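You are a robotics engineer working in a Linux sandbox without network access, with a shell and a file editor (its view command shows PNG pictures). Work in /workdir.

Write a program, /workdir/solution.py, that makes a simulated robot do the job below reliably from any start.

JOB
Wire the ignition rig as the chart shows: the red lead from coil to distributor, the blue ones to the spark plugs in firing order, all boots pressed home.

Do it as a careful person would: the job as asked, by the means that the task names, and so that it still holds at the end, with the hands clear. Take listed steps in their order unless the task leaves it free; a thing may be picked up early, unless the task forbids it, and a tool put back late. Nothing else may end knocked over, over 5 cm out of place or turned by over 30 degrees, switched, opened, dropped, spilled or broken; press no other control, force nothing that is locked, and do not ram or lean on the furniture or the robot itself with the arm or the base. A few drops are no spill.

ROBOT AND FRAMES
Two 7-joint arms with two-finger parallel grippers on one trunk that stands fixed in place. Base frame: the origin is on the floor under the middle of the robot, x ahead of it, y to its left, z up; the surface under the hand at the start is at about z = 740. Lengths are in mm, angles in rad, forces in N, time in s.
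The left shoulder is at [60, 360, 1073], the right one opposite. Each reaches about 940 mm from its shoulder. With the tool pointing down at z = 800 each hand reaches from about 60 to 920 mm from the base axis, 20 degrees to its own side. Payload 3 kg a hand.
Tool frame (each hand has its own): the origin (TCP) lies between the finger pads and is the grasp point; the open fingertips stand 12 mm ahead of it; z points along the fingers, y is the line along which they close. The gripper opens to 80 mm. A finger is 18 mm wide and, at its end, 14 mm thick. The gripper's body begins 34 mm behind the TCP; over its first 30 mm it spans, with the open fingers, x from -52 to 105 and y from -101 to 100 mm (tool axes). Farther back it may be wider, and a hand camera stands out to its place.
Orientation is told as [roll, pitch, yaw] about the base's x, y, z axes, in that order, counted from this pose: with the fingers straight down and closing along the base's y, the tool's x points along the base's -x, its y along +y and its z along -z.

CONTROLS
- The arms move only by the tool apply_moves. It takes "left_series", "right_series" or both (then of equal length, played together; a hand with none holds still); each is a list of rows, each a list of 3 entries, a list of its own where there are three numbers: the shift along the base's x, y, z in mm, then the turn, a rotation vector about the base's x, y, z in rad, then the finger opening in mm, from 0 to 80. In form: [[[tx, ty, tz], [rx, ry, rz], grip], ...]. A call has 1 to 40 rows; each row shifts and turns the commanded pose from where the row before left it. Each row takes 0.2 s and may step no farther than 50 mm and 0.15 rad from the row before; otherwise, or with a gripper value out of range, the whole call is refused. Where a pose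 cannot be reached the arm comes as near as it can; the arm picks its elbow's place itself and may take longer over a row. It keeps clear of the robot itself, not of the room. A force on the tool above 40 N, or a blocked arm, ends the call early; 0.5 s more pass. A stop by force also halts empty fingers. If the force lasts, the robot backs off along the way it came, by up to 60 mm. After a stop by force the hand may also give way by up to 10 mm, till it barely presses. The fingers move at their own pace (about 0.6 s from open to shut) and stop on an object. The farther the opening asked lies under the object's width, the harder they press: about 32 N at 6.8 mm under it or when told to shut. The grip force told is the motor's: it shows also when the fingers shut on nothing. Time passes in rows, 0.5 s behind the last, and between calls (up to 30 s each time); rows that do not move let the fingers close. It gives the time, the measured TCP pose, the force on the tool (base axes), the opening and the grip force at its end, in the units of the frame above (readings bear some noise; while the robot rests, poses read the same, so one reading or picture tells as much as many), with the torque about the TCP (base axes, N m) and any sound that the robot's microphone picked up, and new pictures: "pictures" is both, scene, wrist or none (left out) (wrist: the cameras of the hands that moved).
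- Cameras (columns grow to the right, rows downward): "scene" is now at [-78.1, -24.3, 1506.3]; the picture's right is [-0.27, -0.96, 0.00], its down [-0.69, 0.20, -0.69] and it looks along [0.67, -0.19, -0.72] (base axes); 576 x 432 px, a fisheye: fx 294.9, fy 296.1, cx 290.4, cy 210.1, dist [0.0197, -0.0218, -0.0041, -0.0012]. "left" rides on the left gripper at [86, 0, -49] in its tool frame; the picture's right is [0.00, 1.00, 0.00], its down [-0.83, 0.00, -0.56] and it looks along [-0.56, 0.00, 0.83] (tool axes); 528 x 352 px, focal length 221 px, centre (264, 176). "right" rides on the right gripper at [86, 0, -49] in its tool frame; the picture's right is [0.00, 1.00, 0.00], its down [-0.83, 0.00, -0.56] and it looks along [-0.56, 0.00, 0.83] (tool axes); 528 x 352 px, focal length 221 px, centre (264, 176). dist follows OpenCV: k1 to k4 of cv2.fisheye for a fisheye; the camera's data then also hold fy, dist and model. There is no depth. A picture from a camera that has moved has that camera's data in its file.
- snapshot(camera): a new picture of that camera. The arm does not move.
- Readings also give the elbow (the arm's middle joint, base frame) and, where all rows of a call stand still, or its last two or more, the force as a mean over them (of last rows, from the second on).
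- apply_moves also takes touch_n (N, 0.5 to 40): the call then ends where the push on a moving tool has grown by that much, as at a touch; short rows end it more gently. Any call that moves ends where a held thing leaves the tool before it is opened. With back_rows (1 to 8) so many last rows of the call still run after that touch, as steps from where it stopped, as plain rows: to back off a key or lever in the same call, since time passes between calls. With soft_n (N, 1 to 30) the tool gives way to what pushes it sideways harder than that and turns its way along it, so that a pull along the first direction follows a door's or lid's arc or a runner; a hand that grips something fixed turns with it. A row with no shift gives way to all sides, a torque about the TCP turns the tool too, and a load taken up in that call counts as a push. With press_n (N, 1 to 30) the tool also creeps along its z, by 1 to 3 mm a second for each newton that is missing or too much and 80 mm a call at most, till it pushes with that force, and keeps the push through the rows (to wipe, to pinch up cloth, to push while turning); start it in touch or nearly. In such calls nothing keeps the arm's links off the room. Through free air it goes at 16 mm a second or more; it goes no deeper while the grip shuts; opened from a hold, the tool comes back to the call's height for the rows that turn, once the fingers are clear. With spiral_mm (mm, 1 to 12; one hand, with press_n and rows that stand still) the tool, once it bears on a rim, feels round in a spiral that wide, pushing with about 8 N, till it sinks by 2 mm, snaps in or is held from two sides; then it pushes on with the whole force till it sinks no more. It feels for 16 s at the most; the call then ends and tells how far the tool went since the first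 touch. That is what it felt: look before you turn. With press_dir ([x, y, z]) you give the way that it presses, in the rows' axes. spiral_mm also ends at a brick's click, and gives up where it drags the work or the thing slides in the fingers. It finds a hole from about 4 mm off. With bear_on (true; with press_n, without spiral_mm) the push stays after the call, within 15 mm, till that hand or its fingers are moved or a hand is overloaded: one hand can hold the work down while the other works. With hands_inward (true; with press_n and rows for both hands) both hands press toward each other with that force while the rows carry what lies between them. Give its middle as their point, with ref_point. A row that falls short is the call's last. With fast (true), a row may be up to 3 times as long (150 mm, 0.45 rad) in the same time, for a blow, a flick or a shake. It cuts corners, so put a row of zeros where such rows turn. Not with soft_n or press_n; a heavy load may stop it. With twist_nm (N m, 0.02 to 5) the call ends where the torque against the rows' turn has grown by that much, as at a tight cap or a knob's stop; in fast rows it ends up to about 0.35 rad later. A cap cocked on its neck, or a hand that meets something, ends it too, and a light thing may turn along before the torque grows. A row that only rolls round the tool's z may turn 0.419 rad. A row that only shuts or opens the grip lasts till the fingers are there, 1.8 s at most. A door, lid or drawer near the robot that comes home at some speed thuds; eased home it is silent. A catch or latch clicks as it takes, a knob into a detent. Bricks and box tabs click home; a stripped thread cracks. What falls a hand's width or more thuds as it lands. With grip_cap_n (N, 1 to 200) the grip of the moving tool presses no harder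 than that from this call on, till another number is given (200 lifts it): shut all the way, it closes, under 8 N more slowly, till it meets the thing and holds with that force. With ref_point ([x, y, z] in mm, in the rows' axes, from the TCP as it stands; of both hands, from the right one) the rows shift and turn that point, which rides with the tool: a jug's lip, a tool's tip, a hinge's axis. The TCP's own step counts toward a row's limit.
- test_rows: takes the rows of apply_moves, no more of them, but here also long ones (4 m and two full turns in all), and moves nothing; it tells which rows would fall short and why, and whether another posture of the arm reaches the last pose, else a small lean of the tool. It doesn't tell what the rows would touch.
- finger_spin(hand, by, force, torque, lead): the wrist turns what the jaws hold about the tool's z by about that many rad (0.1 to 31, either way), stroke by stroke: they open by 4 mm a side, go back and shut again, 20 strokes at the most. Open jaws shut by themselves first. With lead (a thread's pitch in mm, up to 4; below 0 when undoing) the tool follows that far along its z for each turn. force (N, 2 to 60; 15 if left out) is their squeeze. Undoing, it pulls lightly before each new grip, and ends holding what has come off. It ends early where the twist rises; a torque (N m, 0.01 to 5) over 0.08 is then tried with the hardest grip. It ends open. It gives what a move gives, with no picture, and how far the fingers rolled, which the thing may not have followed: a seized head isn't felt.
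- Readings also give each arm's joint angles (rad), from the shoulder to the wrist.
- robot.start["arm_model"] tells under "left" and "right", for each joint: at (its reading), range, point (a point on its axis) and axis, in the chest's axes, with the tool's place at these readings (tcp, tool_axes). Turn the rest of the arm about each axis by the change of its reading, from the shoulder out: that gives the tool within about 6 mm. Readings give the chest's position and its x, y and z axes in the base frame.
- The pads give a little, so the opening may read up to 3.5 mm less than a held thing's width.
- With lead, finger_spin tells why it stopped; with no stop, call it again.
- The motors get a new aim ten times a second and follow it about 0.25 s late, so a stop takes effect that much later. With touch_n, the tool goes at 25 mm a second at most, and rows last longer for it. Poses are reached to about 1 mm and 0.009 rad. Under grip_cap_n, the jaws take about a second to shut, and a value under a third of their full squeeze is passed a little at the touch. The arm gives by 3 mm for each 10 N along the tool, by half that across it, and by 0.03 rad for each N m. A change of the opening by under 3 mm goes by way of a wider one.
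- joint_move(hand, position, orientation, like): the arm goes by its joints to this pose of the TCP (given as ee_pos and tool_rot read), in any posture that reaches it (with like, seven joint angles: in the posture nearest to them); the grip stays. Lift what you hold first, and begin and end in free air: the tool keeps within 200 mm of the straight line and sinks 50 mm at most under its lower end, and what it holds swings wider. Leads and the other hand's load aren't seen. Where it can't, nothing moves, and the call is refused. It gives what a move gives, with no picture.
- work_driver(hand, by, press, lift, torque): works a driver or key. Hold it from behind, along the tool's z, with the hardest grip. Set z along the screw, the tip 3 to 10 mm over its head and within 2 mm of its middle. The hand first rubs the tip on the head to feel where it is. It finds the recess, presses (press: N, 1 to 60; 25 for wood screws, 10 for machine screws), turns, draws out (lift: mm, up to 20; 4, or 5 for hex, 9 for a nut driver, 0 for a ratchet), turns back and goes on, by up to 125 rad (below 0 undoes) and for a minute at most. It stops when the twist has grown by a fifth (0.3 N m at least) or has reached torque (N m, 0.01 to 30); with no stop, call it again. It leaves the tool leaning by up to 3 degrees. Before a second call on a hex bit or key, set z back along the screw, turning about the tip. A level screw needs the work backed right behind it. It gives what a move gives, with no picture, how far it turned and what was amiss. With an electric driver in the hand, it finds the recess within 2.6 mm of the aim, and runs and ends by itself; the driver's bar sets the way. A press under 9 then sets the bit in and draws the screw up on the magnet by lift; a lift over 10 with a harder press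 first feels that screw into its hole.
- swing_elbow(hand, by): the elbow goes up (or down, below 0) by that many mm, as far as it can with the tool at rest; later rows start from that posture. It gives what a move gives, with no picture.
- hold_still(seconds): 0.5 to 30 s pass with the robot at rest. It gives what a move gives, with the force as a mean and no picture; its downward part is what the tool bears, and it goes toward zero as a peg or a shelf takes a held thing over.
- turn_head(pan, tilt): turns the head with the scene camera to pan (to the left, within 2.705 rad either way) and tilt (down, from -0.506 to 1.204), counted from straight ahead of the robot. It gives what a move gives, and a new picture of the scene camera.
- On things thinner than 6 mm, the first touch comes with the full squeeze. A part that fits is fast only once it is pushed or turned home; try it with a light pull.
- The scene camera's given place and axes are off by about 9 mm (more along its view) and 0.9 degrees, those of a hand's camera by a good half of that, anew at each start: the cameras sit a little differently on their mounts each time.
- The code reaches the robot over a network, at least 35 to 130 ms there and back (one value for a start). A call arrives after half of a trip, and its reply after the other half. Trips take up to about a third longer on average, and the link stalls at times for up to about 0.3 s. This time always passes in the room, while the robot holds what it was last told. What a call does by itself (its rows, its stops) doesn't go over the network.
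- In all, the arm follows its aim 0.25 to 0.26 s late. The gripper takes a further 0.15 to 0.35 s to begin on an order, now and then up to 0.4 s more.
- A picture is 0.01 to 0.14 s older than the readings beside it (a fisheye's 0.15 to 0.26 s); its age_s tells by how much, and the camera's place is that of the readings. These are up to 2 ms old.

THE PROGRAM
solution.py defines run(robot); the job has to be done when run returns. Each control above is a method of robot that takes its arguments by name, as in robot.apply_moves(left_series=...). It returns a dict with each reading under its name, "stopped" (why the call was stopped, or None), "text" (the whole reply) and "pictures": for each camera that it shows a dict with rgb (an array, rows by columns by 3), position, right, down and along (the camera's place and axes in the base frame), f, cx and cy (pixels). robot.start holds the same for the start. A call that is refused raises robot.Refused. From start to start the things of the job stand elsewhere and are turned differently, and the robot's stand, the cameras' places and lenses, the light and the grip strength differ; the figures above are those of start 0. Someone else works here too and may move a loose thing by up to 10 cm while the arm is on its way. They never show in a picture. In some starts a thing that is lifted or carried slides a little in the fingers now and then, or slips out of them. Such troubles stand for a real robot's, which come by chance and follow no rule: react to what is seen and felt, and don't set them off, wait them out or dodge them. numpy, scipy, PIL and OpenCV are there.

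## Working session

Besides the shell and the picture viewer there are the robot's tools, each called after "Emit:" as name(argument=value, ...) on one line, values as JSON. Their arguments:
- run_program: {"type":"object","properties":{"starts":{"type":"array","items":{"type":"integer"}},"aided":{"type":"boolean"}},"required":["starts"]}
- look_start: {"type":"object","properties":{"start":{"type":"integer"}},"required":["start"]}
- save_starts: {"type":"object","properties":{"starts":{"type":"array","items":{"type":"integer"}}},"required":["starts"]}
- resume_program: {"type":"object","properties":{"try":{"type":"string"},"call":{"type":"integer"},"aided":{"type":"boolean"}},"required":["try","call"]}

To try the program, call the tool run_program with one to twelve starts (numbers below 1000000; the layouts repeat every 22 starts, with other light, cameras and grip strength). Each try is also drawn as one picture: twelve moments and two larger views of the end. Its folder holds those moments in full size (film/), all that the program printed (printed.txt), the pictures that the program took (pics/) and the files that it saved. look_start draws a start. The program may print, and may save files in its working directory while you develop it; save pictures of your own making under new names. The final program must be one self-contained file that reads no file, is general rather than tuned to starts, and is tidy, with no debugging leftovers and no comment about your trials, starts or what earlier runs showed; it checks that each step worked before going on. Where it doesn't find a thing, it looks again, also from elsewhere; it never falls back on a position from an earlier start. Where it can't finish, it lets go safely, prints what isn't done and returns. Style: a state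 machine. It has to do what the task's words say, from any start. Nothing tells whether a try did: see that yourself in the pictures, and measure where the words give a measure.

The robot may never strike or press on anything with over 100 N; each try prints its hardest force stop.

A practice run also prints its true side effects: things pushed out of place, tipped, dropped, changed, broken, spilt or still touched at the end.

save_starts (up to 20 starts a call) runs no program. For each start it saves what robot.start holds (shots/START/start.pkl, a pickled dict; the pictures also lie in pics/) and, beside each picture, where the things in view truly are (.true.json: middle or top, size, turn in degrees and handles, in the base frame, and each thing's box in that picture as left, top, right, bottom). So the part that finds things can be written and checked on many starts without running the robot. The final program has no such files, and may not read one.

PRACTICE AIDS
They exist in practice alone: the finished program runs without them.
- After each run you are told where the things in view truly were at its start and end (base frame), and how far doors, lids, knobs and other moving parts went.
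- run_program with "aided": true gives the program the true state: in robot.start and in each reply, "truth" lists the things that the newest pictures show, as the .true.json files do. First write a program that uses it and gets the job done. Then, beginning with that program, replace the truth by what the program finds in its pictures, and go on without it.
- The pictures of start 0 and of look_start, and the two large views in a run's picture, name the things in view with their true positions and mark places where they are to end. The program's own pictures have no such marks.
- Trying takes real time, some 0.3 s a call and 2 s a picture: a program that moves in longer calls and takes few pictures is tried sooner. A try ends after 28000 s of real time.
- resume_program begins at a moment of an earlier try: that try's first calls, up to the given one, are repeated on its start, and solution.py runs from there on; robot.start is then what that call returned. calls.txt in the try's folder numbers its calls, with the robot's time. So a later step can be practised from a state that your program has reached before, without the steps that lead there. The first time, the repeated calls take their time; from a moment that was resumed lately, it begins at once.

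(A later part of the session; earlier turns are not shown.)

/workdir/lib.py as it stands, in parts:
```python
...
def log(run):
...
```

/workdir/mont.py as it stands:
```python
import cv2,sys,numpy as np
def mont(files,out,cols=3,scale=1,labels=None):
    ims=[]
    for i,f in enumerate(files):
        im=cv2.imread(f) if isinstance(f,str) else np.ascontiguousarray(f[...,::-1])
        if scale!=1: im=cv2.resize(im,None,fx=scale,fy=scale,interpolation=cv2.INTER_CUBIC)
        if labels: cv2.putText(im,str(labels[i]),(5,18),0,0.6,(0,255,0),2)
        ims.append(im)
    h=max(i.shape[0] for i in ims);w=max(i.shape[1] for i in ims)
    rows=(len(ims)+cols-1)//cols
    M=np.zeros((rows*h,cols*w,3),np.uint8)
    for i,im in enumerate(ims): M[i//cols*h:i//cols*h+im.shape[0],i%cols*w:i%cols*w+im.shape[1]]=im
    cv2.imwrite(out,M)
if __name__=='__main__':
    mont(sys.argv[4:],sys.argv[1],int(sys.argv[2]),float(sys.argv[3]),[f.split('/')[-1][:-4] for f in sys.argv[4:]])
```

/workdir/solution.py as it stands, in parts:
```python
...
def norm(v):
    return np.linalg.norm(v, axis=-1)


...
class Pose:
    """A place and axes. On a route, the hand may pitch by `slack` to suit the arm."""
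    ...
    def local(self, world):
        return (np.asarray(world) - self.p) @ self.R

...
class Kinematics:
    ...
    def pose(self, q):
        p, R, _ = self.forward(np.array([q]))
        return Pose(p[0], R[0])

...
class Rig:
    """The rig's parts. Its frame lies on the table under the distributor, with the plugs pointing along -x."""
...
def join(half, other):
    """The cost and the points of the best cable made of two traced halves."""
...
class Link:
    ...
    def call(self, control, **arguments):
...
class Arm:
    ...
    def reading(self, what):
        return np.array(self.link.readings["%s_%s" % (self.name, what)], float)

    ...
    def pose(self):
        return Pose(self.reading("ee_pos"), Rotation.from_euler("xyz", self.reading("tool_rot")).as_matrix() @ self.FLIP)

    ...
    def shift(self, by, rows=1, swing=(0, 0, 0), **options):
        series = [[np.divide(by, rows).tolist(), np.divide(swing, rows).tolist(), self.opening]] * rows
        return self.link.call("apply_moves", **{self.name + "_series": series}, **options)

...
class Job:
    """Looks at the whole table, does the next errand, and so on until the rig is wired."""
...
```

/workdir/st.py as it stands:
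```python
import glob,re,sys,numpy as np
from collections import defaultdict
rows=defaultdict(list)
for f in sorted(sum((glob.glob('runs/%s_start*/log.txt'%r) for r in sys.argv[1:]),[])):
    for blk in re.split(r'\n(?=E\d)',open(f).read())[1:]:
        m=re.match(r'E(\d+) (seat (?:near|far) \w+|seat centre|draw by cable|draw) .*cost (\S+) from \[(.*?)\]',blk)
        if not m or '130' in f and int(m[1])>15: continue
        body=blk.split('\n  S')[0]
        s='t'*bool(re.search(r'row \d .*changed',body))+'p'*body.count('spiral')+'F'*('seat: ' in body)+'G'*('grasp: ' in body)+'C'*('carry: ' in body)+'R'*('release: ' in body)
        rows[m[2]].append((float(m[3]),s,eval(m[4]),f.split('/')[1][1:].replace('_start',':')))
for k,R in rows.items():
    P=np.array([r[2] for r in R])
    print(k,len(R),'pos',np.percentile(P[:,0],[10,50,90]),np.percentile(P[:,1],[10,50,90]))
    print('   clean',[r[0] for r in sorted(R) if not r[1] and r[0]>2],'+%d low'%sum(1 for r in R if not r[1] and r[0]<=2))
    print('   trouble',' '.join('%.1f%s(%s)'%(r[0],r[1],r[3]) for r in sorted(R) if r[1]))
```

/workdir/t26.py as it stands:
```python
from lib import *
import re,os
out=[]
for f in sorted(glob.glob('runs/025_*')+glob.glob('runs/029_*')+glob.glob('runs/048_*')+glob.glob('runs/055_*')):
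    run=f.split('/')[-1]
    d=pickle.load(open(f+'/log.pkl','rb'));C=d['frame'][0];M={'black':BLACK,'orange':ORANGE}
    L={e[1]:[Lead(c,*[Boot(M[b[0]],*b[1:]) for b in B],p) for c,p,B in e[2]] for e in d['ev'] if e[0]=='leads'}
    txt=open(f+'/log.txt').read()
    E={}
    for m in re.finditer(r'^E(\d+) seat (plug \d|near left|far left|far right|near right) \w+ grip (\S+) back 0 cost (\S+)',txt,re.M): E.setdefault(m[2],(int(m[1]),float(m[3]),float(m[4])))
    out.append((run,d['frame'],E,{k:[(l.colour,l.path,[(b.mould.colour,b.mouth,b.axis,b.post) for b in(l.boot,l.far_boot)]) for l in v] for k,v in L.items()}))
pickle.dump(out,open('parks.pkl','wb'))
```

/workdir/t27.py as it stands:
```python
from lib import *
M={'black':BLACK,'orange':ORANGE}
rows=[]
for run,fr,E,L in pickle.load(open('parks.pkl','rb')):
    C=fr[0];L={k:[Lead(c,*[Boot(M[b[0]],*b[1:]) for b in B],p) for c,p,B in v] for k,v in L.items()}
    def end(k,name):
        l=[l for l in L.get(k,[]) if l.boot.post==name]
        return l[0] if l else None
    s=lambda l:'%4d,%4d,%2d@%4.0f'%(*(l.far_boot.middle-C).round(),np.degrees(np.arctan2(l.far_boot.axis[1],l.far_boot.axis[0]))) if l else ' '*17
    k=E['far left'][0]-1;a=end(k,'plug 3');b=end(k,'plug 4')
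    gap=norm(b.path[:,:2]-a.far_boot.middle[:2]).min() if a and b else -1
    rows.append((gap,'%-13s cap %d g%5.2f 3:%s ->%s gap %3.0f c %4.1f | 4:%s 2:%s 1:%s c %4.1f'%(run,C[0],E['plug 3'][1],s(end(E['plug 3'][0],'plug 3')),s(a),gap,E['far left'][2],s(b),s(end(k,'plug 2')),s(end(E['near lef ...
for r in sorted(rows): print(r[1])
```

Emit:
run_program(starts=[144,145,146,147,148,149,150,151,152,153,154,155])

```text
start 144: the program ran to its end; ended at 1535 s after 978 calls; force stops 0; side effects: none; picture: runs/058_start144/film.png
truly, at the start (base frame, mm): blue ignition lead middle [559.0, 184.0, 744.0]; black tower boot middle [691.0, 223.0, 749.0], turned -61.0 degrees; orange plug boot middle [650.0, 276.0, 748.0], turned -60.0 degrees; blue ignition lead middle [466.0, 135.0, 747.0]; black tower boot middle [563.0, 35.0, 749.0], turned -123.0 degrees; orange plug boot middle [589.0, 100.0, 750.0], turned -121.0 degrees; blue ignition lead middle [523.0, 30.0, 746.0]; black tower boot middle [654.0, -16.0, 749.0], turned -91.0 degrees; orange plug boot middle [648.0, 50.0, 748.0], turned -93.0 degrees; blue ignition lead middle [489.0, -130.0, 744.0]; black tower boot middle [624.0, -156.0, 749.0], turned -87.0 degrees; orange plug boot middle [613.0, -90.0, 748.0], turned -87.0 degrees; red ignition lead middle [521.0, -317.0, 744.0]; black tower boot middle [655.0, -315.0, 749.0], turned -75.0 degrees; black tower boot middle [638.0, -251.0, 749.0], turned -75.0 degrees; wiring chart middle [910.0, 19.0, 873.0], turned -88.0 degrees
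truly, at the end (base frame, mm): blue ignition lead middle [608.0, -63.0, 866.0]; black tower boot middle [729.0, -132.0, 860.0], turned 164.0 degrees; orange plug boot middle [660.0, 27.0, 785.0], turned -90.0 degrees; blue ignition lead middle [592.0, -7.0, 861.0]; black tower boot middle [684.0, -132.0, 860.0], turned 175.0 degrees; orange plug boot middle [660.0, 119.0, 785.0], turned -90.0 degrees; blue ignition lead middle [632.0, -4.0, 856.0]; black tower boot middle [729.0, -86.0, 861.0], turned 29.0 degrees; orange plug boot middle [660.0, 73.0, 785.0], turned -90.0 degrees; blue ignition lead middle [592.0, 14.0, 849.0]; black tower boot middle [684.0, -87.0, 860.0], turned -1.0 degrees; orange plug boot middle [660.0, 165.0, 785.0], turned -88.0 degrees; red ignition lead middle [598.0, -142.0, 858.0]; black tower boot middle [706.0, -110.0, 860.0], turned 179.0 degrees; black tower boot middle [667.0, -230.0, 785.0], turned -91.0 degrees
All five leads are wired and pressed home.
sim 1535 real 1564 cpu 120 setbacks 2 errands 16

start 145: the program ran to its end; ended at 1218 s after 763 calls; force stops 0; side effects: none; picture: runs/058_start145/film.png
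truly, at the start (base frame, mm): blue ignition lead middle [348.0, 134.0, 744.0]; black tower boot middle [482.0, 162.0, 749.0], turned -64.0 degrees; orange plug boot middle [447.0, 219.0, 748.0], turned -64.0 degrees; blue ignition lead middle [325.0, 3.0, 744.0]; black tower boot middle [451.0, 57.0, 749.0], turned -53.0 degrees; orange plug boot middle [406.0, 105.0, 748.0], turned -53.0 degrees; blue ignition lead middle [405.0, 41.0, 752.0]; black tower boot middle [517.0, -11.0, 749.0], turned -115.0 degrees; orange plug boot middle [539.0, 51.0, 748.0], turned -113.0 degrees; blue ignition lead middle [360.0, -159.0, 744.0]; black tower boot middle [496.0, -165.0, 749.0], turned -79.0 degrees; orange plug boot middle [477.0, -102.0, 748.0], turned -79.0 degrees; red ignition lead middle [347.0, -319.0, 744.0]; black tower boot middle [480.0, -312.0, 749.0], turned -73.0 degrees; black tower boot middle [461.0, -249.0, 749.0], turned -73.0 degrees; car battery middle [810.0, -500.0, 835.0], turned -96.0 degrees
truly, at the end (base frame, mm): blue ignition lead middle [507.0, -64.0, 862.0]; black tower boot middle [629.0, -132.0, 860.0], turned 160.0 degrees; orange plug boot middle [560.0, 27.0, 785.0], turned -90.0 degrees; blue ignition lead middle [490.0, -4.0, 859.0]; black tower boot middle [584.0, -132.0, 860.0], turned 178.0 degrees; orange plug boot middle [560.0, 119.0, 785.0], turned -89.0 degrees; blue ignition lead middle [559.0, -35.0, 864.0]; black tower boot middle [630.0, -87.0, 860.0], turned 7.0 degrees; orange plug boot middle [560.0, 73.0, 785.0], turned -90.0 degrees; blue ignition lead middle [489.0, 20.0, 848.0]; black tower boot middle [584.0, -87.0, 860.0], turned -8.0 degrees; orange plug boot middle [560.0, 165.0, 785.0], turned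 -89.0 degrees; red ignition lead middle [498.0, -141.0, 854.0]; black tower boot middle [606.0, -110.0, 860.0], turned -180.0 degrees; black tower boot middle [567.0, -229.0, 785.0], turned -92.0 degrees
All five leads are wired and pressed home.
sim 1218 real 1216 cpu 109 setbacks 0 errands 13

start 146: the program ran to its end; ended at 1633 s after 1013 calls; force stops 0; side effects: none; picture: runs/058_start146/film.png
truly, at the start (base frame, mm): blue ignition lead middle [455.0, 144.0, 748.0]; black tower boot middle [555.0, 229.0, 764.0], turned 120.0 degrees; orange plug boot middle [540.0, 230.0, 749.0], turned 149.0 degrees; blue ignition lead middle [576.0, 50.0, 746.0]; black tower boot middle [701.0, 100.0, 749.0], turned -57.0 degrees; orange plug boot middle [663.0, 148.0, 748.0], turned -54.0 degrees; blue ignition lead middle [529.0, 57.0, 750.0]; black tower boot middle [627.0, -42.0, 749.0], turned -119.0 degrees; orange plug boot middle [666.0, 47.0, 750.0], turned -111.0 degrees; blue ignition lead middle [509.0, -156.0, 744.0]; black tower boot middle [642.0, -187.0, 749.0], turned -90.0 degrees; orange plug boot middle [634.0, -121.0, 748.0], turned -90.0 degrees; red ignition lead middle [580.0, -170.0, 750.0]; black tower boot middle [673.0, -263.0, 749.0], turned -120.0 degrees; black tower boot middle [706.0, -207.0, 749.0], turned -121.0 degrees
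truly, at the end (base frame, mm): blue ignition lead middle [644.0, 9.0, 844.0]; black tower boot middle [734.0, -87.0, 861.0], turned 9.0 degrees; orange plug boot middle [710.0, 165.0, 785.0], turned -88.0 degrees; blue ignition lead middle [643.0, -9.0, 859.0]; black tower boot middle [734.0, -132.0, 860.0], turned 174.0 degrees; orange plug boot middle [710.0, 119.0, 785.0], turned -90.0 degrees; blue ignition lead middle [658.0, -64.0, 863.0]; black tower boot middle [779.0, -132.0, 860.0], turned 162.0 degrees; orange plug boot middle [710.0, 27.0, 785.0], turned -90.0 degrees; blue ignition lead middle [687.0, -15.0, 852.0]; black tower boot middle [780.0, -86.0, 860.0], turned 6.0 degrees; orange plug boot middle [710.0, 73.0, 785.0], turned -90.0 degrees; red ignition lead middle [648.0, -153.0, 860.0]; black tower boot middle [757.0, -110.0, 860.0], turned 177.0 degrees; black tower boot middle [717.0, -230.0, 785.0], turned -91.0 degrees
All five leads are wired and pressed home.
sim 1633 real 1503 cpu 134 setbacks 0 errands 17

start 147: the program ran to its end; ended at 1398 s after 858 calls; force stops 0; side effects: none; picture: runs/058_start147/film.png
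truly, at the start (base frame, mm): blue ignition lead middle [342.0, 255.0, 744.0]; black tower boot middle [476.0, 226.0, 749.0], turned -89.0 degrees; orange plug boot middle [467.0, 292.0, 748.0], turned -89.0 degrees; blue ignition lead middle [304.0, 8.0, 744.0]; black tower boot middle [436.0, 28.0, 749.0], turned -67.0 degrees; orange plug boot middle [415.0, 77.0, 748.0], turned -72.0 degrees; blue ignition lead middle [403.0, 105.0, 747.0]; black tower boot middle [528.0, 58.0, 749.0], turned -100.0 degrees; orange plug boot middle [532.0, 124.0, 748.0], turned -100.0 degrees; blue ignition lead middle [348.0, -60.0, 748.0]; black tower boot middle [455.0, -145.0, 749.0], turned -116.0 degrees; orange plug boot middle [471.0, -90.0, 748.0], turned -120.0 degrees; red ignition lead middle [395.0, -166.0, 744.0]; black tower boot middle [490.0, -248.0, 749.0], turned -128.0 degrees; black tower boot middle [530.0, -196.0, 749.0], turned -128.0 degrees; wiring chart middle [819.0, 65.0, 873.0], turned -89.0 degrees
truly, at the end (base frame, mm): blue ignition lead middle [507.0, -14.0, 863.0]; black tower boot middle [629.0, -83.0, 860.0], turned 168.0 degrees; orange plug boot middle [560.0, 77.0, 785.0], turned -90.0 degrees; blue ignition lead middle [493.0, 41.0, 859.0]; black tower boot middle [584.0, -82.0, 860.0], turned 178.0 degrees; orange plug boot middle [560.0, 169.0, 785.0], turned -90.0 degrees; blue ignition lead middle [536.0, 31.0, 846.0]; black tower boot middle [630.0, -37.0, 860.0], turned -3.0 degrees; orange plug boot middle [560.0, 123.0, 785.0], turned -90.0 degrees; blue ignition lead middle [493.0, 60.0, 844.0]; black tower boot middle [584.0, -37.0, 860.0], turned -8.0 degrees; orange plug boot middle [560.0, 214.0, 785.0], turned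 -88.0 degrees; red ignition lead middle [502.0, -112.0, 871.0]; black tower boot middle [607.0, -60.0, 860.0], turned 180.0 degrees; black tower boot middle [567.0, -180.0, 785.0], turned -91.0 degrees
All five leads are wired and pressed home.
sim 1398 real 1459 cpu 134 setbacks 0 errands 15

start 148: the program ran to its end; ended at 1378 s after 886 calls; force stops 0; side effects: none; picture: runs/058_start148/film.png
truly, at the start (base frame, mm): blue ignition lead middle [435.0, 208.0, 744.0]; black tower boot middle [567.0, 242.0, 749.0], turned -62.0 degrees; orange plug boot middle [530.0, 297.0, 748.0], turned -62.0 degrees; blue ignition lead middle [280.0, -43.0, 744.0]; black tower boot middle [417.0, -41.0, 749.0], turned -76.0 degrees; orange plug boot middle [394.0, 21.0, 748.0], turned -76.0 degrees; blue ignition lead middle [396.0, -35.0, 746.0]; black tower boot middle [527.0, -63.0, 749.0], turned -92.0 degrees; orange plug boot middle [523.0, 3.0, 748.0], turned -92.0 degrees; blue ignition lead middle [279.0, -174.0, 746.0]; black tower boot middle [407.0, -166.0, 757.0], turned 83.0 degrees; orange plug boot middle [399.0, -148.0, 749.0], turned 113.0 degrees; red ignition lead middle [316.0, -281.0, 744.0]; black tower boot middle [450.0, -305.0, 749.0], turned -89.0 degrees; black tower boot middle [440.0, -260.0, 749.0], turned -97.0 degrees; wiring chart middle [815.0, 5.0, 873.0], turned -88.0 degrees
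truly, at the end (base frame, mm): blue ignition lead middle [536.0, -16.0, 850.0]; black tower boot middle [629.0, -87.0, 860.0], turned 10.0 degrees; orange plug boot middle [560.0, 73.0, 785.0], turned -90.0 degrees; blue ignition lead middle [493.0, -8.0, 859.0]; black tower boot middle [584.0, -132.0, 860.0], turned 176.0 degrees; orange plug boot middle [560.0, 119.0, 785.0], turned -90.0 degrees; blue ignition lead middle [507.0, -65.0, 867.0]; black tower boot middle [629.0, -132.0, 860.0], turned 170.0 degrees; orange plug boot middle [560.0, 27.0, 785.0], turned -90.0 degrees; blue ignition lead middle [495.0, 11.0, 844.0]; black tower boot middle [584.0, -87.0, 860.0], turned 0.0 degrees; orange plug boot middle [560.0, 164.0, 785.0], turned -88.0 degrees; red ignition lead middle [498.0, -146.0, 860.0]; black tower boot middle [606.0, -110.0, 860.0], turned 180.0 degrees; black tower boot middle [567.0, -230.0, 785.0], turned -91.0 degrees
All five leads are wired and pressed home.
sim 1378 real 1319 cpu 123 setbacks 0 errands 15

start 149: the program ran to its end; ended at 1957 s after 1283 calls; force stops 1, the hardest at 40 N; side effects: none; picture: runs/058_start149/film.png
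truly, at the start (base frame, mm): blue ignition lead middle [425.0, 229.0, 744.0]; black tower boot middle [551.0, 177.0, 749.0], turned -99.0 degrees; orange plug boot middle [554.0, 243.0, 748.0], turned -99.0 degrees; blue ignition lead middle [464.0, 58.0, 744.0]; black tower boot middle [599.0, 41.0, 749.0], turned -83.0 degrees; orange plug boot middle [585.0, 106.0, 748.0], turned -83.0 degrees; blue ignition lead middle [431.0, -44.0, 744.0]; black tower boot middle [562.0, -83.0, 749.0], turned -93.0 degrees; orange plug boot middle [559.0, -17.0, 748.0], turned -93.0 degrees; blue ignition lead middle [581.0, -211.0, 745.0]; black tower boot middle [595.0, -77.0, 750.0], turned 161.0 degrees; orange plug boot middle [637.0, -96.0, 749.0], turned 169.0 degrees; red ignition lead middle [634.0, -391.0, 744.0]; black tower boot middle [693.0, -277.0, 749.0], turned -13.0 degrees; black tower boot middle [660.0, -261.0, 749.0], turned -24.0 degrees; wiring chart middle [905.0, 104.0, 873.0], turned -91.0 degrees
truly, at the end (base frame, mm): blue ignition lead middle [608.0, -66.0, 863.0]; black tower boot middle [729.0, -132.0, 860.0], turned 162.0 degrees; orange plug boot middle [660.0, 27.0, 785.0], turned -90.0 degrees; blue ignition lead middle [637.0, -19.0, 848.0]; black tower boot middle [729.0, -87.0, 860.0], turned 13.0 degrees; orange plug boot middle [660.0, 73.0, 785.0], turned -90.0 degrees; blue ignition lead middle [594.0, 9.0, 842.0]; black tower boot middle [684.0, -87.0, 860.0], turned -3.0 degrees; orange plug boot middle [660.0, 164.0, 785.0], turned -88.0 degrees; blue ignition lead middle [593.0, -9.0, 858.0]; black tower boot middle [684.0, -132.0, 860.0], turned 177.0 degrees; orange plug boot middle [660.0, 119.0, 785.0], turned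 -90.0 degrees; red ignition lead middle [600.0, -143.0, 860.0]; black tower boot middle [707.0, -110.0, 860.0], turned 178.0 degrees; black tower boot middle [666.0, -230.0, 785.0], turned -92.0 degrees
All five leads are wired and pressed home.
sim 1957 real 1800 cpu 174 setbacks 3 errands 22

start 150: the program ran to its end; ended at 1998 s after 1322 calls; force stops 0; side effects: none; picture: runs/058_start150/film.png
truly, at the start (base frame, mm): blue ignition lead middle [545.0, 255.0, 744.0]; black tower boot middle [648.0, 165.0, 749.0], turned -117.0 degrees; orange plug boot middle [673.0, 227.0, 748.0], turned -117.0 degrees; blue ignition lead middle [440.0, 107.0, 746.0]; black tower boot middle [565.0, 75.0, 749.0], turned 68.0 degrees; orange plug boot middle [562.0, 125.0, 750.0], turned 105.0 degrees; blue ignition lead middle [520.0, 14.0, 744.0]; black tower boot middle [632.0, -65.0, 749.0], turned -113.0 degrees; orange plug boot middle [648.0, -1.0, 748.0], turned -112.0 degrees; blue ignition lead middle [472.0, -184.0, 744.0]; black tower boot middle [611.0, -196.0, 749.0], turned -83.0 degrees; orange plug boot middle [589.0, -133.0, 748.0], turned -83.0 degrees; red ignition lead middle [413.0, -292.0, 744.0]; black tower boot middle [544.0, -312.0, 749.0], turned -85.0 degrees; black tower boot middle [540.0, -250.0, 749.0], turned -85.0 degrees; wiring chart middle [896.0, 104.0, 873.0], turned -89.0 degrees
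truly, at the end (base frame, mm): blue ignition lead middle [608.0, -64.0, 866.0]; black tower boot middle [729.0, -132.0, 860.0], turned 167.0 degrees; orange plug boot middle [660.0, 27.0, 785.0], turned -89.0 degrees; blue ignition lead middle [594.0, 10.0, 845.0]; black tower boot middle [684.0, -87.0, 860.0], turned -9.0 degrees; orange plug boot middle [660.0, 164.0, 785.0], turned -88.0 degrees; blue ignition lead middle [593.0, -8.0, 859.0]; black tower boot middle [684.0, -132.0, 860.0], turned 174.0 degrees; orange plug boot middle [660.0, 119.0, 785.0], turned -90.0 degrees; blue ignition lead middle [637.0, -15.0, 851.0]; black tower boot middle [729.0, -87.0, 860.0], turned 15.0 degrees; orange plug boot middle [660.0, 73.0, 785.0], turned -90.0 degrees; red ignition lead middle [599.0, -140.0, 859.0]; black tower boot middle [707.0, -110.0, 860.0], turned -179.0 degrees; black tower boot middle [667.0, -230.0, 785.0], turned -91.0 degrees
All five leads are wired and pressed home.
sim 1998 real 1900 cpu 158 setbacks 1 errands 22

start 151: the program ran to its end; ended at 1215 s after 783 calls; force stops 0; side effects: none; picture: runs/058_start151/film.png
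truly, at the start (base frame, mm): blue ignition lead middle [499.0, 244.0, 744.0]; black tower boot middle [636.0, 247.0, 749.0], turned -75.0 degrees; orange plug boot middle [612.0, 309.0, 748.0], turned -75.0 degrees; blue ignition lead middle [403.0, 75.0, 744.0]; black tower boot middle [538.0, 94.0, 749.0], turned -69.0 degrees; orange plug boot middle [508.0, 153.0, 748.0], turned -69.0 degrees; blue ignition lead middle [517.0, 68.0, 746.0]; black tower boot middle [652.0, 43.0, 750.0], turned -79.0 degrees; orange plug boot middle [633.0, 106.0, 748.0], turned -79.0 degrees; blue ignition lead middle [464.0, -122.0, 744.0]; black tower boot middle [598.0, -96.0, 749.0], turned -65.0 degrees; orange plug boot middle [567.0, -42.0, 748.0], turned -68.0 degrees; red ignition lead middle [391.0, -234.0, 746.0]; black tower boot middle [520.0, -258.0, 750.0], turned 66.0 degrees; black tower boot middle [504.0, -300.0, 750.0], turned 73.0 degrees; car battery middle [910.0, -450.0, 835.0], turned -96.0 degrees
truly, at the end (base frame, mm): blue ignition lead middle [607.0, -15.0, 862.0]; black tower boot middle [729.0, -82.0, 860.0], turned 161.0 degrees; orange plug boot middle [660.0, 77.0, 785.0], turned -90.0 degrees; blue ignition lead middle [593.0, 45.0, 863.0]; black tower boot middle [684.0, -82.0, 860.0], turned 176.0 degrees; orange plug boot middle [660.0, 169.0, 785.0], turned -90.0 degrees; blue ignition lead middle [632.0, 50.0, 852.0]; black tower boot middle [729.0, -36.0, 861.0], turned 14.0 degrees; orange plug boot middle [660.0, 123.0, 785.0], turned -90.0 degrees; blue ignition lead middle [589.0, 66.0, 849.0]; black tower boot middle [684.0, -37.0, 861.0], turned -4.0 degrees; orange plug boot middle [660.0, 215.0, 785.0], turned -88.0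 degrees; red ignition lead middle [600.0, -98.0, 863.0]; black tower boot middle [667.0, -180.0, 785.0], turned 89.0 degrees; black tower boot middle [707.0, -60.0, 860.0], turned -8.0 degrees
All five leads are wired and pressed home.
sim 1215 real 1192 cpu 103 setbacks 0 errands 13

start 152: the program ran to its end; ended at 1342 s after 887 calls; force stops 0; side effects: none; picture: runs/058_start152/film.png
truly, at the start (base frame, mm): blue ignition lead middle [498.0, 368.0, 744.0]; black tower boot middle [612.0, 291.0, 749.0], turned -111.0 degrees; orange plug boot middle [628.0, 355.0, 748.0], turned -111.0 degrees; blue ignition lead middle [425.0, 111.0, 744.0]; black tower boot middle [561.0, 120.0, 749.0], turned -72.0 degrees; orange plug boot middle [534.0, 181.0, 748.0], turned -72.0 degrees; blue ignition lead middle [433.0, -20.0, 744.0]; black tower boot middle [567.0, 10.0, 749.0], turned -64.0 degrees; orange plug boot middle [532.0, 66.0, 748.0], turned -64.0 degrees; blue ignition lead middle [417.0, -128.0, 747.0]; black tower boot middle [550.0, -122.0, 750.0], turned -75.0 degrees; orange plug boot middle [537.0, -85.0, 748.0], turned -84.0 degrees; red ignition lead middle [407.0, -179.0, 746.0]; black tower boot middle [505.0, -265.0, 749.0], turned -118.0 degrees; black tower boot middle [527.0, -233.0, 749.0], turned -127.0 degrees; wiring chart middle [845.0, 67.0, 873.0], turned -84.0 degrees
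truly, at the end (base frame, mm): blue ignition lead middle [585.0, 35.0, 853.0]; black tower boot middle [679.0, -37.0, 860.0], turned 12.0 degrees; orange plug boot middle [610.0, 123.0, 785.0], turned -90.0 degrees; blue ignition lead middle [558.0, -12.0, 867.0]; black tower boot middle [679.0, -82.0, 860.0], turned 168.0 degrees; orange plug boot middle [610.0, 77.0, 785.0], turned -90.0 degrees; blue ignition lead middle [543.0, 61.0, 847.0]; black tower boot middle [634.0, -37.0, 861.0], turned 2.0 degrees; orange plug boot middle [610.0, 214.0, 785.0], turned -88.0 degrees; blue ignition lead middle [543.0, 42.0, 861.0]; black tower boot middle [634.0, -82.0, 860.0], turned 175.0 degrees; orange plug boot middle [610.0, 169.0, 785.0], turned -90.0 degrees; red ignition lead middle [549.0, -91.0, 859.0]; black tower boot middle [657.0, -60.0, 860.0], turned -180.0 degrees; black tower boot middle [617.0, -180.0, 785.0], turned -91.0 degrees
All five leads are wired and pressed home.
sim 1342 real 1303 cpu 119 setbacks 0 errands 15

start 153: the program ran to its end; ended at 1493 s after 938 calls; force stops 0; side effects: none; picture: runs/058_start153/film.png
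truly, at the start (base frame, mm): blue ignition lead middle [443.0, 274.0, 744.0]; black tower boot middle [563.0, 208.0, 749.0], turned -105.0 degrees; orange plug boot middle [574.0, 274.0, 748.0], turned -105.0 degrees; blue ignition lead middle [392.0, 96.0, 744.0]; black tower boot middle [527.0, 73.0, 749.0], turned -86.0 degrees; orange plug boot middle [516.0, 138.0, 748.0], turned -86.0 degrees; blue ignition lead middle [385.0, -59.0, 744.0]; black tower boot middle [522.0, -62.0, 749.0], turned -78.0 degrees; orange plug boot middle [501.0, 1.0, 748.0], turned -78.0 degrees; blue ignition lead middle [454.0, -189.0, 744.0]; black tower boot middle [587.0, -171.0, 749.0], turned -67.0 degrees; orange plug boot middle [563.0, -119.0, 748.0], turned -72.0 degrees; red ignition lead middle [450.0, -277.0, 750.0]; black tower boot middle [559.0, -342.0, 750.0], turned 50.0 degrees; black tower boot middle [569.0, -318.0, 751.0], turned 80.0 degrees; wiring chart middle [832.0, 29.0, 873.0], turned -90.0 degrees
truly, at the end (base frame, mm): blue ignition lead middle [557.0, -64.0, 864.0]; black tower boot middle [679.0, -132.0, 860.0], turned 168.0 degrees; orange plug boot middle [610.0, 27.0, 785.0], turned -90.0 degrees; blue ignition lead middle [585.0, -15.0, 852.0]; black tower boot middle [679.0, -87.0, 860.0], turned 12.0 degrees; orange plug boot middle [610.0, 73.0, 785.0], turned -90.0 degrees; blue ignition lead middle [543.0, 11.0, 846.0]; black tower boot middle [634.0, -87.0, 860.0], turned 0.0 degrees; orange plug boot middle [610.0, 164.0, 785.0], turned -88.0 degrees; blue ignition lead middle [543.0, -9.0, 860.0]; black tower boot middle [634.0, -133.0, 860.0], turned 174.0 degrees; orange plug boot middle [610.0, 119.0, 785.0], turned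 -90.0 degrees; red ignition lead middle [550.0, -146.0, 863.0]; black tower boot middle [617.0, -230.0, 785.0], turned 88.0 degrees; black tower boot middle [657.0, -110.0, 860.0], turned -2.0 degrees
All five leads are wired and pressed home.
sim 1493 real 1438 cpu 130 setbacks 0 errands 16

start 154: the program ran to its end; ended at 1489 s after 998 calls; force stops 0; side effects: none; picture: runs/058_start154/film.png
truly, at the start (base frame, mm): blue ignition lead middle [499.0, 115.0, 744.0]; black tower boot middle [635.0, 128.0, 749.0], turned -71.0 degrees; orange plug boot middle [608.0, 188.0, 748.0], turned -71.0 degrees; blue ignition lead middle [431.0, 33.0, 747.0]; black tower boot middle [559.0, 16.0, 755.0], turned 72.0 degrees; orange plug boot middle [554.0, 37.0, 750.0], turned 103.0 degrees; blue ignition lead middle [429.0, -164.0, 746.0]; black tower boot middle [564.0, -164.0, 749.0], turned -77.0 degrees; orange plug boot middle [547.0, -114.0, 748.0], turned -81.0 degrees; blue ignition lead middle [424.0, -233.0, 746.0]; black tower boot middle [543.0, -297.0, 749.0], turned -106.0 degrees; orange plug boot middle [546.0, -263.0, 749.0], turned -118.0 degrees; red ignition lead middle [544.0, -403.0, 744.0]; black tower boot middle [649.0, -486.0, 749.0], turned -114.0 degrees; black tower boot middle [676.0, -426.0, 749.0], turned -114.0 degrees; wiring chart middle [853.0, -12.0, 873.0], turned -88.0 degrees
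truly, at the end (base frame, mm): blue ignition lead middle [587.0, -117.0, 851.0]; black tower boot middle [680.0, -187.0, 860.0], turned 3.0 degrees; orange plug boot middle [610.0, -27.0, 785.0], turned -90.0 degrees; blue ignition lead middle [544.0, -89.0, 846.0]; black tower boot middle [634.0, -187.0, 861.0], turned -4.0 degrees; orange plug boot middle [610.0, 65.0, 785.0], turned -88.0 degrees; blue ignition lead middle [558.0, -162.0, 866.0]; black tower boot middle [679.0, -232.0, 860.0], turned 170.0 degrees; orange plug boot middle [610.0, -73.0, 785.0], turned -90.0 degrees; blue ignition lead middle [543.0, -108.0, 862.0]; black tower boot middle [634.0, -232.0, 860.0], turned 178.0 degrees; orange plug boot middle [610.0, 19.0, 785.0], turned -89.0 degrees; red ignition lead middle [549.0, -242.0, 859.0]; black tower boot middle [657.0, -210.0, 860.0], turned 180.0 degrees; black tower boot middle [617.0, -330.0, 785.0], turned -91.0 degrees
All five leads are wired and pressed home.
sim 1488 real 1479 cpu 134 setbacks 0 errands 17

start 155: the program ran to its end; ended at 1420 s after 914 calls; force stops 0; side effects: none; picture: runs/058_start155/film.png
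truly, at the start (base frame, mm): blue ignition lead middle [289.0, 136.0, 744.0]; black tower boot middle [424.0, 158.0, 749.0], turned -67.0 degrees; orange plug boot middle [392.0, 216.0, 748.0], turned -67.0 degrees; blue ignition lead middle [308.0, -26.0, 746.0]; black tower boot middle [447.0, -34.0, 749.0], turned -78.0 degrees; orange plug boot middle [418.0, 50.0, 750.0], turned -71.0 degrees; blue ignition lead middle [423.0, 37.0, 744.0]; black tower boot middle [540.0, -34.0, 749.0], turned -108.0 degrees; orange plug boot middle [553.0, 31.0, 748.0], turned -108.0 degrees; blue ignition lead middle [398.0, -218.0, 746.0]; black tower boot middle [530.0, -187.0, 749.0], turned -64.0 degrees; orange plug boot middle [499.0, -136.0, 748.0], turned -65.0 degrees; red ignition lead middle [436.0, -283.0, 747.0]; black tower boot middle [533.0, -376.0, 749.0], turned -122.0 degrees; black tower boot middle [557.0, -329.0, 750.0], turned -124.0 degrees; wiring chart middle [794.0, 55.0, 873.0], turned -97.0 degrees
truly, at the end (base frame, mm): blue ignition lead middle [493.0, 10.0, 846.0]; black tower boot middle [584.0, -87.0, 861.0], turned -2.0 degrees; orange plug boot middle [560.0, 164.0, 785.0], turned -88.0 degrees; blue ignition lead middle [537.0, -15.0, 852.0]; black tower boot middle [629.0, -87.0, 860.0], turned 11.0 degrees; orange plug boot middle [560.0, 73.0, 785.0], turned -90.0 degrees; blue ignition lead middle [508.0, -62.0, 866.0]; black tower boot middle [629.0, -132.0, 860.0], turned 168.0 degrees; orange plug boot middle [560.0, 27.0, 785.0], turned -90.0 degrees; blue ignition lead middle [493.0, -8.0, 861.0]; black tower boot middle [585.0, -132.0, 860.0], turned 176.0 degrees; orange plug boot middle [560.0, 119.0, 785.0], turned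 -90.0 degrees; red ignition lead middle [498.0, -143.0, 860.0]; black tower boot middle [607.0, -110.0, 860.0], turned 175.0 degrees; black tower boot middle [567.0, -230.0, 785.0], turned -91.0 degrees
All five leads are wired and pressed home.
sim 1420 real 1364 cpu 132 setbacks 0 errands 16
```

```bash
cd /workdir && cp -r src src_058; export OMP_NUM_THREADS=1; sed -i "s#sorted(glob.glob('runs/025_\*').*:#sorted(g for r in sys.argv[1:] for g in glob.glob('runs/%s_*'%r)):#" t26.py; python t26.py 058; python t27.py; python st.py 058; for s in 144 149 150; do echo == $s; grep -v '^  S\|refused\|^rig\|^All' runs/058_start$s/log.txt | cut -c1-170; done
```

```text
058_start147  cap 606 g 0.35 3:-245,  -9,19@ -84 ->-245,  -9,18@ -84 gap  14 c  1.0 | 4:-253, -46, 9@ -86 2:-255,  47,10@ -87 1:-218,  90,10@ -64 c  0.9
058_start154  cap 656 g 0.35 3:-237,  -1,10@ -74 ->-237,  -1,10@ -73 gap  33 c  0.0 | 4:-270, -49, 9@ -91 2:-238,  52, 9@ -80 1:-212,  95,12@ -62 c  1.8
058_start146  cap 757 g 0.35 3:-235,   0,10@ -74 ->-235,   0, 9@ -75 gap  39 c  1.1 | 4:-275, -47, 9@ -92 2:-236,  54, 9@ -78 1:-212,  93,11@ -65 c  3.3
058_start151  cap 706 g 0.35 3:-230,  23, 9@ -65 ->-230,  23, 9@ -66 gap  44 c  4.5 | 4:-274, -48, 9@ -90 2:-263,  36, 9@ -88 1:-217,  95,11@ -65 c  0.0
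058_start150  cap 706 g 0.35 3:-212,   7, 9@ -70 ->-210,  26, 9@ -69 gap  55 c  0.5 | 4:-266, -26, 9@ -92 2:-252,  47, 9@ -82 1:-263,  87,15@ -86 c  4.9
058_start155  cap 606 g 0.35 3:-210,   6, 9@ -71 ->-210,   6, 9@ -71 gap  62 c  0.5 | 4:-268, -49, 9@ -87 2:-262,  44, 9@ -88 1:-209,  96,10@ -62 c  0.9
058_start149  cap 706 g 0.35 3:-214,   6, 9@ -70 ->-213,   6, 9@ -72 gap  63 c  0.5 | 4:-274, -45, 9@ -89 2:-265,  47, 9@ -87 1:-208,  96,10@ -63 c  0.0
058_start152  cap 656 g 0.35 3:-209,   4, 9@ -69 ->-209,   3, 9@ -71 gap  65 c  0.5 | 4:-275, -47, 9@ -90 2:-263,  47, 9@ -88 1:-209,  94,11@ -63 c  0.0
058_start148  cap 606 g 0.35 3:-194,  11,10@ -67 ->-191,  11,10@ -69 gap  74 c  7.0 | 4:-261, -50,10@ -87 2:-258,  45,10@ -87 1:-208,  95,11@ -65 c  8.4
058_start153  cap 657 g 0.35 3:-200,   8, 8@ -68 ->-198,   6, 8@ -68 gap  76 c  0.5 | 4:-273, -44, 8@ -89 2:-264,  48, 8@ -91 1:-209,  98,11@ -63 c  5.4
058_start144  cap 706 g 0.35 3:-203,  19, 9@ -66 ->-198,  21, 9@ -66 gap  77 c 12.0 | 4:-275, -45, 9@ -90 2:-266,  44, 9@ -88 1:-208,  95,10@ -65 c  5.4
058_start145  cap 606 g 0.35 3:-177,  -5, 9@ -76 ->-164, -16, 9@ -74 gap 110 c  7.7 | 4:-274, -44, 9@ -88 2:-265,  44, 9@ -90 1:-217, 101,12@ -61 c  8.4
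seat centre 12 pos [-185.7 -181.  -172.4] [-292.8 -284.5 -279. ]
   clean [] +12 low
   trouble 
seat near left 13 pos [-218.8 -210.  -209. ] [ 92.6  97.  100. ]
   clean [4.9, 8.4] +6 low
   trouble 0.0pp(58:149) 3.3p(58:146) 5.4C(58:144) 5.4tpp(58:153) 8.4pp(58:148)
seat far left 12 pos [-236.8 -211.  -191.7] [-6.2  8.  24.8]
   clean [7.0, 7.7, 12.0] +8 low
   trouble 4.5t(58:151)
seat far right 14 pos [-275.7 -272.  -262.5] [-51.5 -45.  -31.5]
   clean [3.7, 4.0, 4.4] +9 low
   trouble 0.5ppF(58:149) 2.1ppppppF(58:144)
seat near right 12 pos [-263.  -260.5 -251.1] [44.3 48.5 51. ]
   clean [2.2, 3.1, 4.0, 4.4, 4.8, 5.0, 5.3, 7.4, 8.0, 9.4, 10.6] +1 low
   trouble 
draw by cable 5 pos [-252.6 -226.  -150.8] [136.4 192.  228.4]
   clean [2.2, 2.3, 2.6] +0 low
   trouble 3.3C(58:150) 8.0t(58:150)
== 144
E1 aside  left grip -0.20 back 0 cost 0.9 from [-93, 19, 16] to [-10, 658, 19] cpu 1
E2 aside  left grip 0.35 back 0 cost 2.8 from [-55, 93, 17] to [-10, 452, 19] cpu 1
E3 aside  left grip 0.35 back 0 cost 7.0 from [-119, 211, 16] to [-110, 178, 19] cpu 1
E4 aside  left grip 0.05 back 67 cost 5.0 from [-115, 353, 13] to [-127, 408, 19] cpu 2
E5 seat coil right grip 0.35 back 0 cost 0.0 from [-73, -143, 17] to [-73, -121, 53] cpu 1
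E6 seat centre right grip 0.72 back 0 cost 0.0 from [-176, -293, 17] to [0, -7, 149] cpu 0
E7 seat plug 2 left grip 0.35 back 0 cost 0.0 from [-107, 180, 16] to [-90, 229, 53] cpu 0
E8 seat plug 4 left grip 0.35 back 0 cost 0.0 from [-60, 408, 16] to [-90, 137, 53] cpu 1
E9 seat plug 3 left grip 0.35 back 0 cost 0.0 from [-7, 534, 16] to [-90, 183, 53] cpu 1
E10 seat plug 1 left grip 0.35 back 0 cost 0.0 from [-9, 657, 19] to [-91, 275, 52] cpu 0
E11 seat near left left grip 0.72 back 0 cost 5.4 from [-209, 97, 18] to [-22, 30, 149] cpu 1
     #656 force left [-1.2, 1.5, 6.3] [-209, 97, 22]
     #658 force left [-1.5, 0.3, 9.8] [-204, 99, 22]
     #659 force left [-3.2, -1.8, 10.1] [-205, 99, 22]
     #661 joint_move heard=None stopped=stopped (left hand): the held thing left the tool; the commanded pose 
carry: stopped (left hand): the held thing left the tool; the commanded pose is now the measured one
E12 seat near left left grip 0.72 back 0 cost 0.0 from [-197, 100, 18] to [-22, 30, 149] cpu 2
E13 seat far left left grip 0.72 back 0 cost 12.0 from [-199, 23, 17] to [21, 30, 149] cpu 1
E14 seat far right right grip 0.72 back 0 cost 2.1 from [-276, -43, 17] to [22, -30, 149] cpu 0
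     #823 spiral ['the right tool went since the first touch: [1.2, 5.4, -12.4]', 'stopped in row 5 (right hand): it sank and bears again, or is held from two sides; the 
     #824 spiral []
     #824 force right [-6.0, -1.7, 20.3] [23, -25, 131]
     #825 force right [-7.4, -1.6, 15.1] [23, -25, 131]
     #828 spiral ['the right tool went since the first touch: [1.5, 1.1, -9.9]', 'stopped in row 5 (right hand): it sank and bears again, or is held from two sides; the c
     #829 spiral []
     #829 force right [-7.5, -1.2, 21.5] [23, -24, 131]
     #830 force right [-5.1, -1.2, 16.5] [23, -24, 131]
     #833 spiral ['the right tool went since the first touch: [1.2, -0.7, -3.6]', 'stopped in row 5 (right hand): it sank and bears again, or is held from two sides; the 
     #834 spiral []
     #834 force right [-7.8, -2.0, 20.6] [23, -25, 131]
     #835 force right [-8.6, -2.6, 16.9] [23, -25, 131]
     #837 force right [1.1, 9.1, 1.1] [21, -24, 144]
seat: the right hand is caught on something
     #843 force right [-2.5, -1.6, 5.4] [-276, -43, 26]
     #844 force right [-1.9, -0.9, 4.7] [-276, -43, 26]
E15 seat far right right grip 0.72 back 0 cost 0.5 from [-278, -53, 17] to [22, -30, 149] cpu 1
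E16 seat near right right grip 0.72 back 0 cost 5.3 from [-263, 47, 17] to [-22, -30, 149] cpu 1
sim 1535 real 1564 cpu 120 setbacks 2 errands 16
== 149
E1 aside  left grip 0.35 back 0 cost 0.5 from [-148, 93, 16] to [-10, 648, 19] cpu 3
     #85 apply_moves heard=None stopped=stopped in row 4 (left hand): the held thing left the tool; the comman
carry: the fingers stand 0.0 mm apart, not 16
E2 aside  left grip 0.35 back 0 cost 0.5 from [-147, 94, 16] to [-10, 648, 19] cpu 4
E3 aside  left grip 0.35 back 0 cost 1.6 from [-121, 215, 16] to [-10, 478, 19] cpu 2
E4 make room  left grip 0.35 back 0 cost 0.6 from [-8, 647, 17] to [-41, 647, 19] cpu 3
E5 make room  left grip 0.35 back 0 cost 0.4 from [-41, 648, 18] to [-10, 658, 19] cpu 3
E6 aside  left grip 0.35 back 0 cost 5.8 from [-152, 353, 16] to [-110, 348, 19] cpu 2
E7 make room  left grip 0.35 back 0 cost 1.3 from [-9, 478, 17] to [-10, 528, 19] cpu 2
E8 aside  left grip 0.35 back 0 cost 2.3 from [-108, 347, 16] to [-85, 408, 19] cpu 1
E9 aside  left grip 0.05 back 58 cost 10.6 from [-132, -26, 13] to [-168, 268, 19] cpu 2
E10 turn over by 1.4  left grip -0.20 back 0 cost 6.8 from [-115, 213, 16] to [-160, 275, 94] cpu 4
E11 seat coil right grip 0.05 back 0 cost 5.4 from [-48, -154, 17] to [-72, -121, 53] cpu 2
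E12 seat centre right grip 0.72 back 0 cost 0.0 from [-172, -283, 16] to [0, -7, 149] cpu 0
E13 seat plug 2 left grip 0.35 back 0 cost 0.0 from [-119, 224, 16] to [-90, 229, 53] cpu 0
E14 seat plug 4 left grip 0.35 back 0 cost 0.0 from [-83, 407, 16] to [-90, 137, 53] cpu 1
E15 seat plug 3 left grip 0.35 back 0 cost 0.0 from [-9, 528, 16] to [-90, 183, 53] cpu 1
E16 seat plug 1 left grip 0.35 back 0 cost 0.0 from [-10, 657, 18] to [-91, 275, 52] cpu 0
     #914 joint_move heard=thud stopped=None
     #915 joint_move heard=None stopped=stopped (left hand): the held thing left the tool; the commanded pose 
carry: stopped (left hand): the held thing left the tool; the commanded pose is now the measured one
E17 seat plug 1 left grip 0.35 back 0 cost 0.0 from [7, 681, 17] to [-90, 275, 52] cpu 1
E18 seat near left left grip 0.72 back 0 cost 0.0 from [-209, 98, 18] to [-22, 30, 149] cpu 2
     #1029 spiral ['the left tool went since the first touch: [-0.4, 0.1, -2.0]', 'stopped in row 5 (left hand): it sank and bears again, or is held from two sides; the c
     #1030 spiral []
     #1030 force left [-5.7, 2.0, 18.3] [-23, 31, 124]
     #1031 force left [-4.7, 3.5, 14.3] [-23, 31, 124]
E19 seat far left left grip 0.72 back 0 cost 0.5 from [-214, 8, 16] to [21, 30, 149] cpu 0
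E20 seat far right right grip 0.72 back 0 cost 0.5 from [-274, -43, 16] to [22, -30, 149] cpu 0
     #1139 spiral ['the right tool went since the first touch: [-11.3, -16.8, -32.5]', 'stopped in row 5 (right hand): the force on the tool passed its limit at 40 N (the
     #1142 spiral ['the right tool went since the first touch: [6.2, -30.6, -80.7]']
     #1144 force right [-2.9, -8.6, 4.3] [24, -30, 144]
seat: the right hand is caught on something
     #1150 force right [-2.2, -1.8, 6.3] [-274, -43, 26]
     #1151 force right [-3.3, -3.0, 6.4] [-274, -43, 26]
E21 seat far right right grip 0.72 back 0 cost 0.5 from [-267, -57, 16] to [22, -30, 149] cpu 0
E22 seat near right right grip 0.72 back 0 cost 9.4 from [-251, 51, 16] to [-22, -30, 149] cpu 0
sim 1957 real 1800 cpu 174 setbacks 3 errands 22
== 150
E1 uncross -1  left grip 0.35 back 0 cost 0.4 from [-144, 186, 17] to [-10, 538, 19] cpu 1
E2 aside  left grip -0.20 back 0 cost 0.9 from [-118, -24, 16] to [-10, 658, 19] cpu 1
E3 make room  left grip 0.35 back 0 cost 2.0 from [-33, 336, 16] to [-10, 428, 19] cpu 2
E4 aside  left grip 0.05 back 43 cost 8.4 from [-99, 123, 13] to [-153, 308, 19] cpu 1
E5 seat coil right grip 0.35 back 0 cost 0.0 from [-171, -141, 17] to [-73, -121, 53] cpu 1
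E6 seat centre right grip 0.72 back 0 cost 0.0 from [-181, -291, 19] to [0, -7, 149] cpu 0
E7 seat plug 2 left grip 0.35 back 0 cost 0.0 from [-110, 310, 16] to [-90, 229, 53] cpu 1
E8 seat plug 4 left grip 0.35 back 0 cost 0.0 from [-9, 428, 16] to [-90, 137, 52] cpu 1
E9 seat plug 3 left grip 0.35 back 0 cost 0.0 from [-9, 658, 20] to [-92, 183, 52] cpu 1
E10 turn over by 1.4  left grip -0.20 back 0 cost 0.9 from [-3, 475, 16] to [-60, 665, 94] cpu 2
E11 seat plug 1 left grip 0.35 back 0 cost 0.0 from [-22, 622, 16] to [-90, 275, 53] cpu 0
E12 draw by cable  right grip 0.05 back 154 cost 3.3 from [-226, 234, 13] to [-272, 193, 23] cpu 2
     #723 force right [7.2, -1.8, -2.2] [-278, 258, 81]
carry: the right hand is caught on something
E13 draw by cable  right grip 0.05 back 118 cost 8.0 from [-191, 220, 13] to [-228, 139, 23] cpu 1
     #767 apply_moves heard=None stopped=stopped in row 8 (right hand): the force on the tool changed by as muc
     #770 joint_move heard=pop stopped=None
E14 draw by cable  right grip 0.05 back 46 cost 2.3 from [-124, 192, 13] to [-267, 135, 23] cpu 2
E15 uncross -1  left grip -0.05 back 46 cost 2.9 from [-161, 54, 19] to [-56, 538, 19] cpu 1
E16 aside  left grip 0.05 back 43 cost 2.7 from [-53, 507, 14] to [-48, 582, 19] cpu 1
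E17 turn over by 1.4  left grip -0.20 back 0 cost 0.9 from [-5, 589, 18] to [-60, 665, 94] cpu 2
E18 seat plug 3 left grip 0.35 back 0 cost 0.0 from [-23, 617, 16] to [-90, 183, 53] cpu 1
E19 seat near left left grip 0.72 back 0 cost 4.9 from [-263, 89, 23] to [-22, 30, 149] cpu 2
E20 seat far left left grip 0.72 back 0 cost 0.5 from [-211, 27, 17] to [21, 30, 149] cpu 0
E21 seat far right right grip 0.72 back 0 cost 4.4 from [-266, -24, 17] to [22, -30, 149] cpu 0
E22 seat near right right grip 0.72 back 0 cost 7.4 from [-252, 49, 17] to [-22, -30, 149] cpu 0
sim 1998 real 1900 cpu 158 setbacks 1 errands 22
```

```bash
cd /workdir && sed -n '820,825p' runs/058_start144/calls.txt; sed -n '1125,1141p' runs/058_start149/calls.txt; cat > xp.py <<'E'
"""python xp.py RUN_startK body.txt : experiment straight from a resumed moment"""
from lib import *
run=sys.argv[1];d=log(run);s=d['start']
R=dict(frame=d['frame'],cams=d['cams'],start=dict(arm_model=s['arm_model'],pictures={c:{a:b for a,b in p.items() if a!='rgb'} for c,p in s['pictures'].items()}))
src=''.join(open(f).read() for f in sorted(glob.glob('/workdir/src/*.py')))
open('solution.py','w').write(src+'''
import pickle
np.set_printoptions(precision=1,suppress=True,linewidth=200)
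def run(robot):
    R=pickle.loads(%r)
    for k,v in R['start'].items(): robot.start[k]=v
    J=Job(robot);J.rig=Rig(Pose(*R['frame']));C=J.rig.frame.p;out=open('log.txt','w');say=lambda *a:print(*a,file=out,flush=True)
    for h,a in J.arms.items(): a.camera.mount=Pose(*R['cams'][h][:2]);a.camera.white=R['cams'][h][2];a.opening=0. if a.width<20 else 80.
    def tr(label,arm,r=None):
        s=J.link.call('snapshot',camera=arm.name);T=s.get('truth') or []
        cv2.imwrite('x_%%s.png'%%label,np.asarray(s['pictures'][arm.name]['rgb'])[...,::-1])
        c=[t for t in T if 'black' in t['name']]
        t=min(c,key=lambda t:norm(np.array(t['centre'])-arm.pose.p)) if c else None
        say(label,'w',arm.width,'hand',arm.pose.p-C,'F',arm.reading('force'),'T',100*arm.reading('wrist_torque'),*(['local',arm.pose.local(t['centre']),t['tilt'],t['yaw'],'boot',np.array(t['centre'])-C] if t else []),r and r.get('heard'),r and [l for l in r['text'].split('\\n') if 'went' in l])
'''%pickle.dumps(R)+''.join('    '+l for l in open(sys.argv[2])))
E
cat > b1.txt <<'E'
arm=J.arms['right'];tr('0',arm)
push=dict(press_n=22,press_dir=[0,0,-1])
tr('1spiral',arm,arm.shift([0,0,0],5,spiral_mm=5,**push))
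tr('2soft',arm,arm.shift([0,0,0],10,soft_n=2,**push))
E
OMP_NUM_THREADS=1 python xp.py 058_start144 b1.txt; python -m py_compile solution.py
```

```text
820 1281.8 s joint_move
821 1282.6 s joint_move
822 1283.4 s joint_move
823 1288.8 s apply_moves
824 1291.0 s apply_moves
825 1291.8 s apply_moves
1125 1709.3 s snapshot
1126 1710.4 s joint_move
1127 1712.6 s apply_moves
1128 1713.7 s apply_moves
1129 1716.1 s apply_moves
1130 1717.1 s joint_move
1131 1718.0 s joint_move
1132 1719.6 s joint_move
1133 1720.9 s joint_move
1134 1722.3 s joint_move
1135 1723.9 s joint_move
1136 1725.0 s joint_move
1137 1725.9 s joint_move
1138 1726.7 s joint_move
1139 1733.1 s apply_moves
1140 1734.7 s apply_moves
1141 1735.6 s joint_move
```

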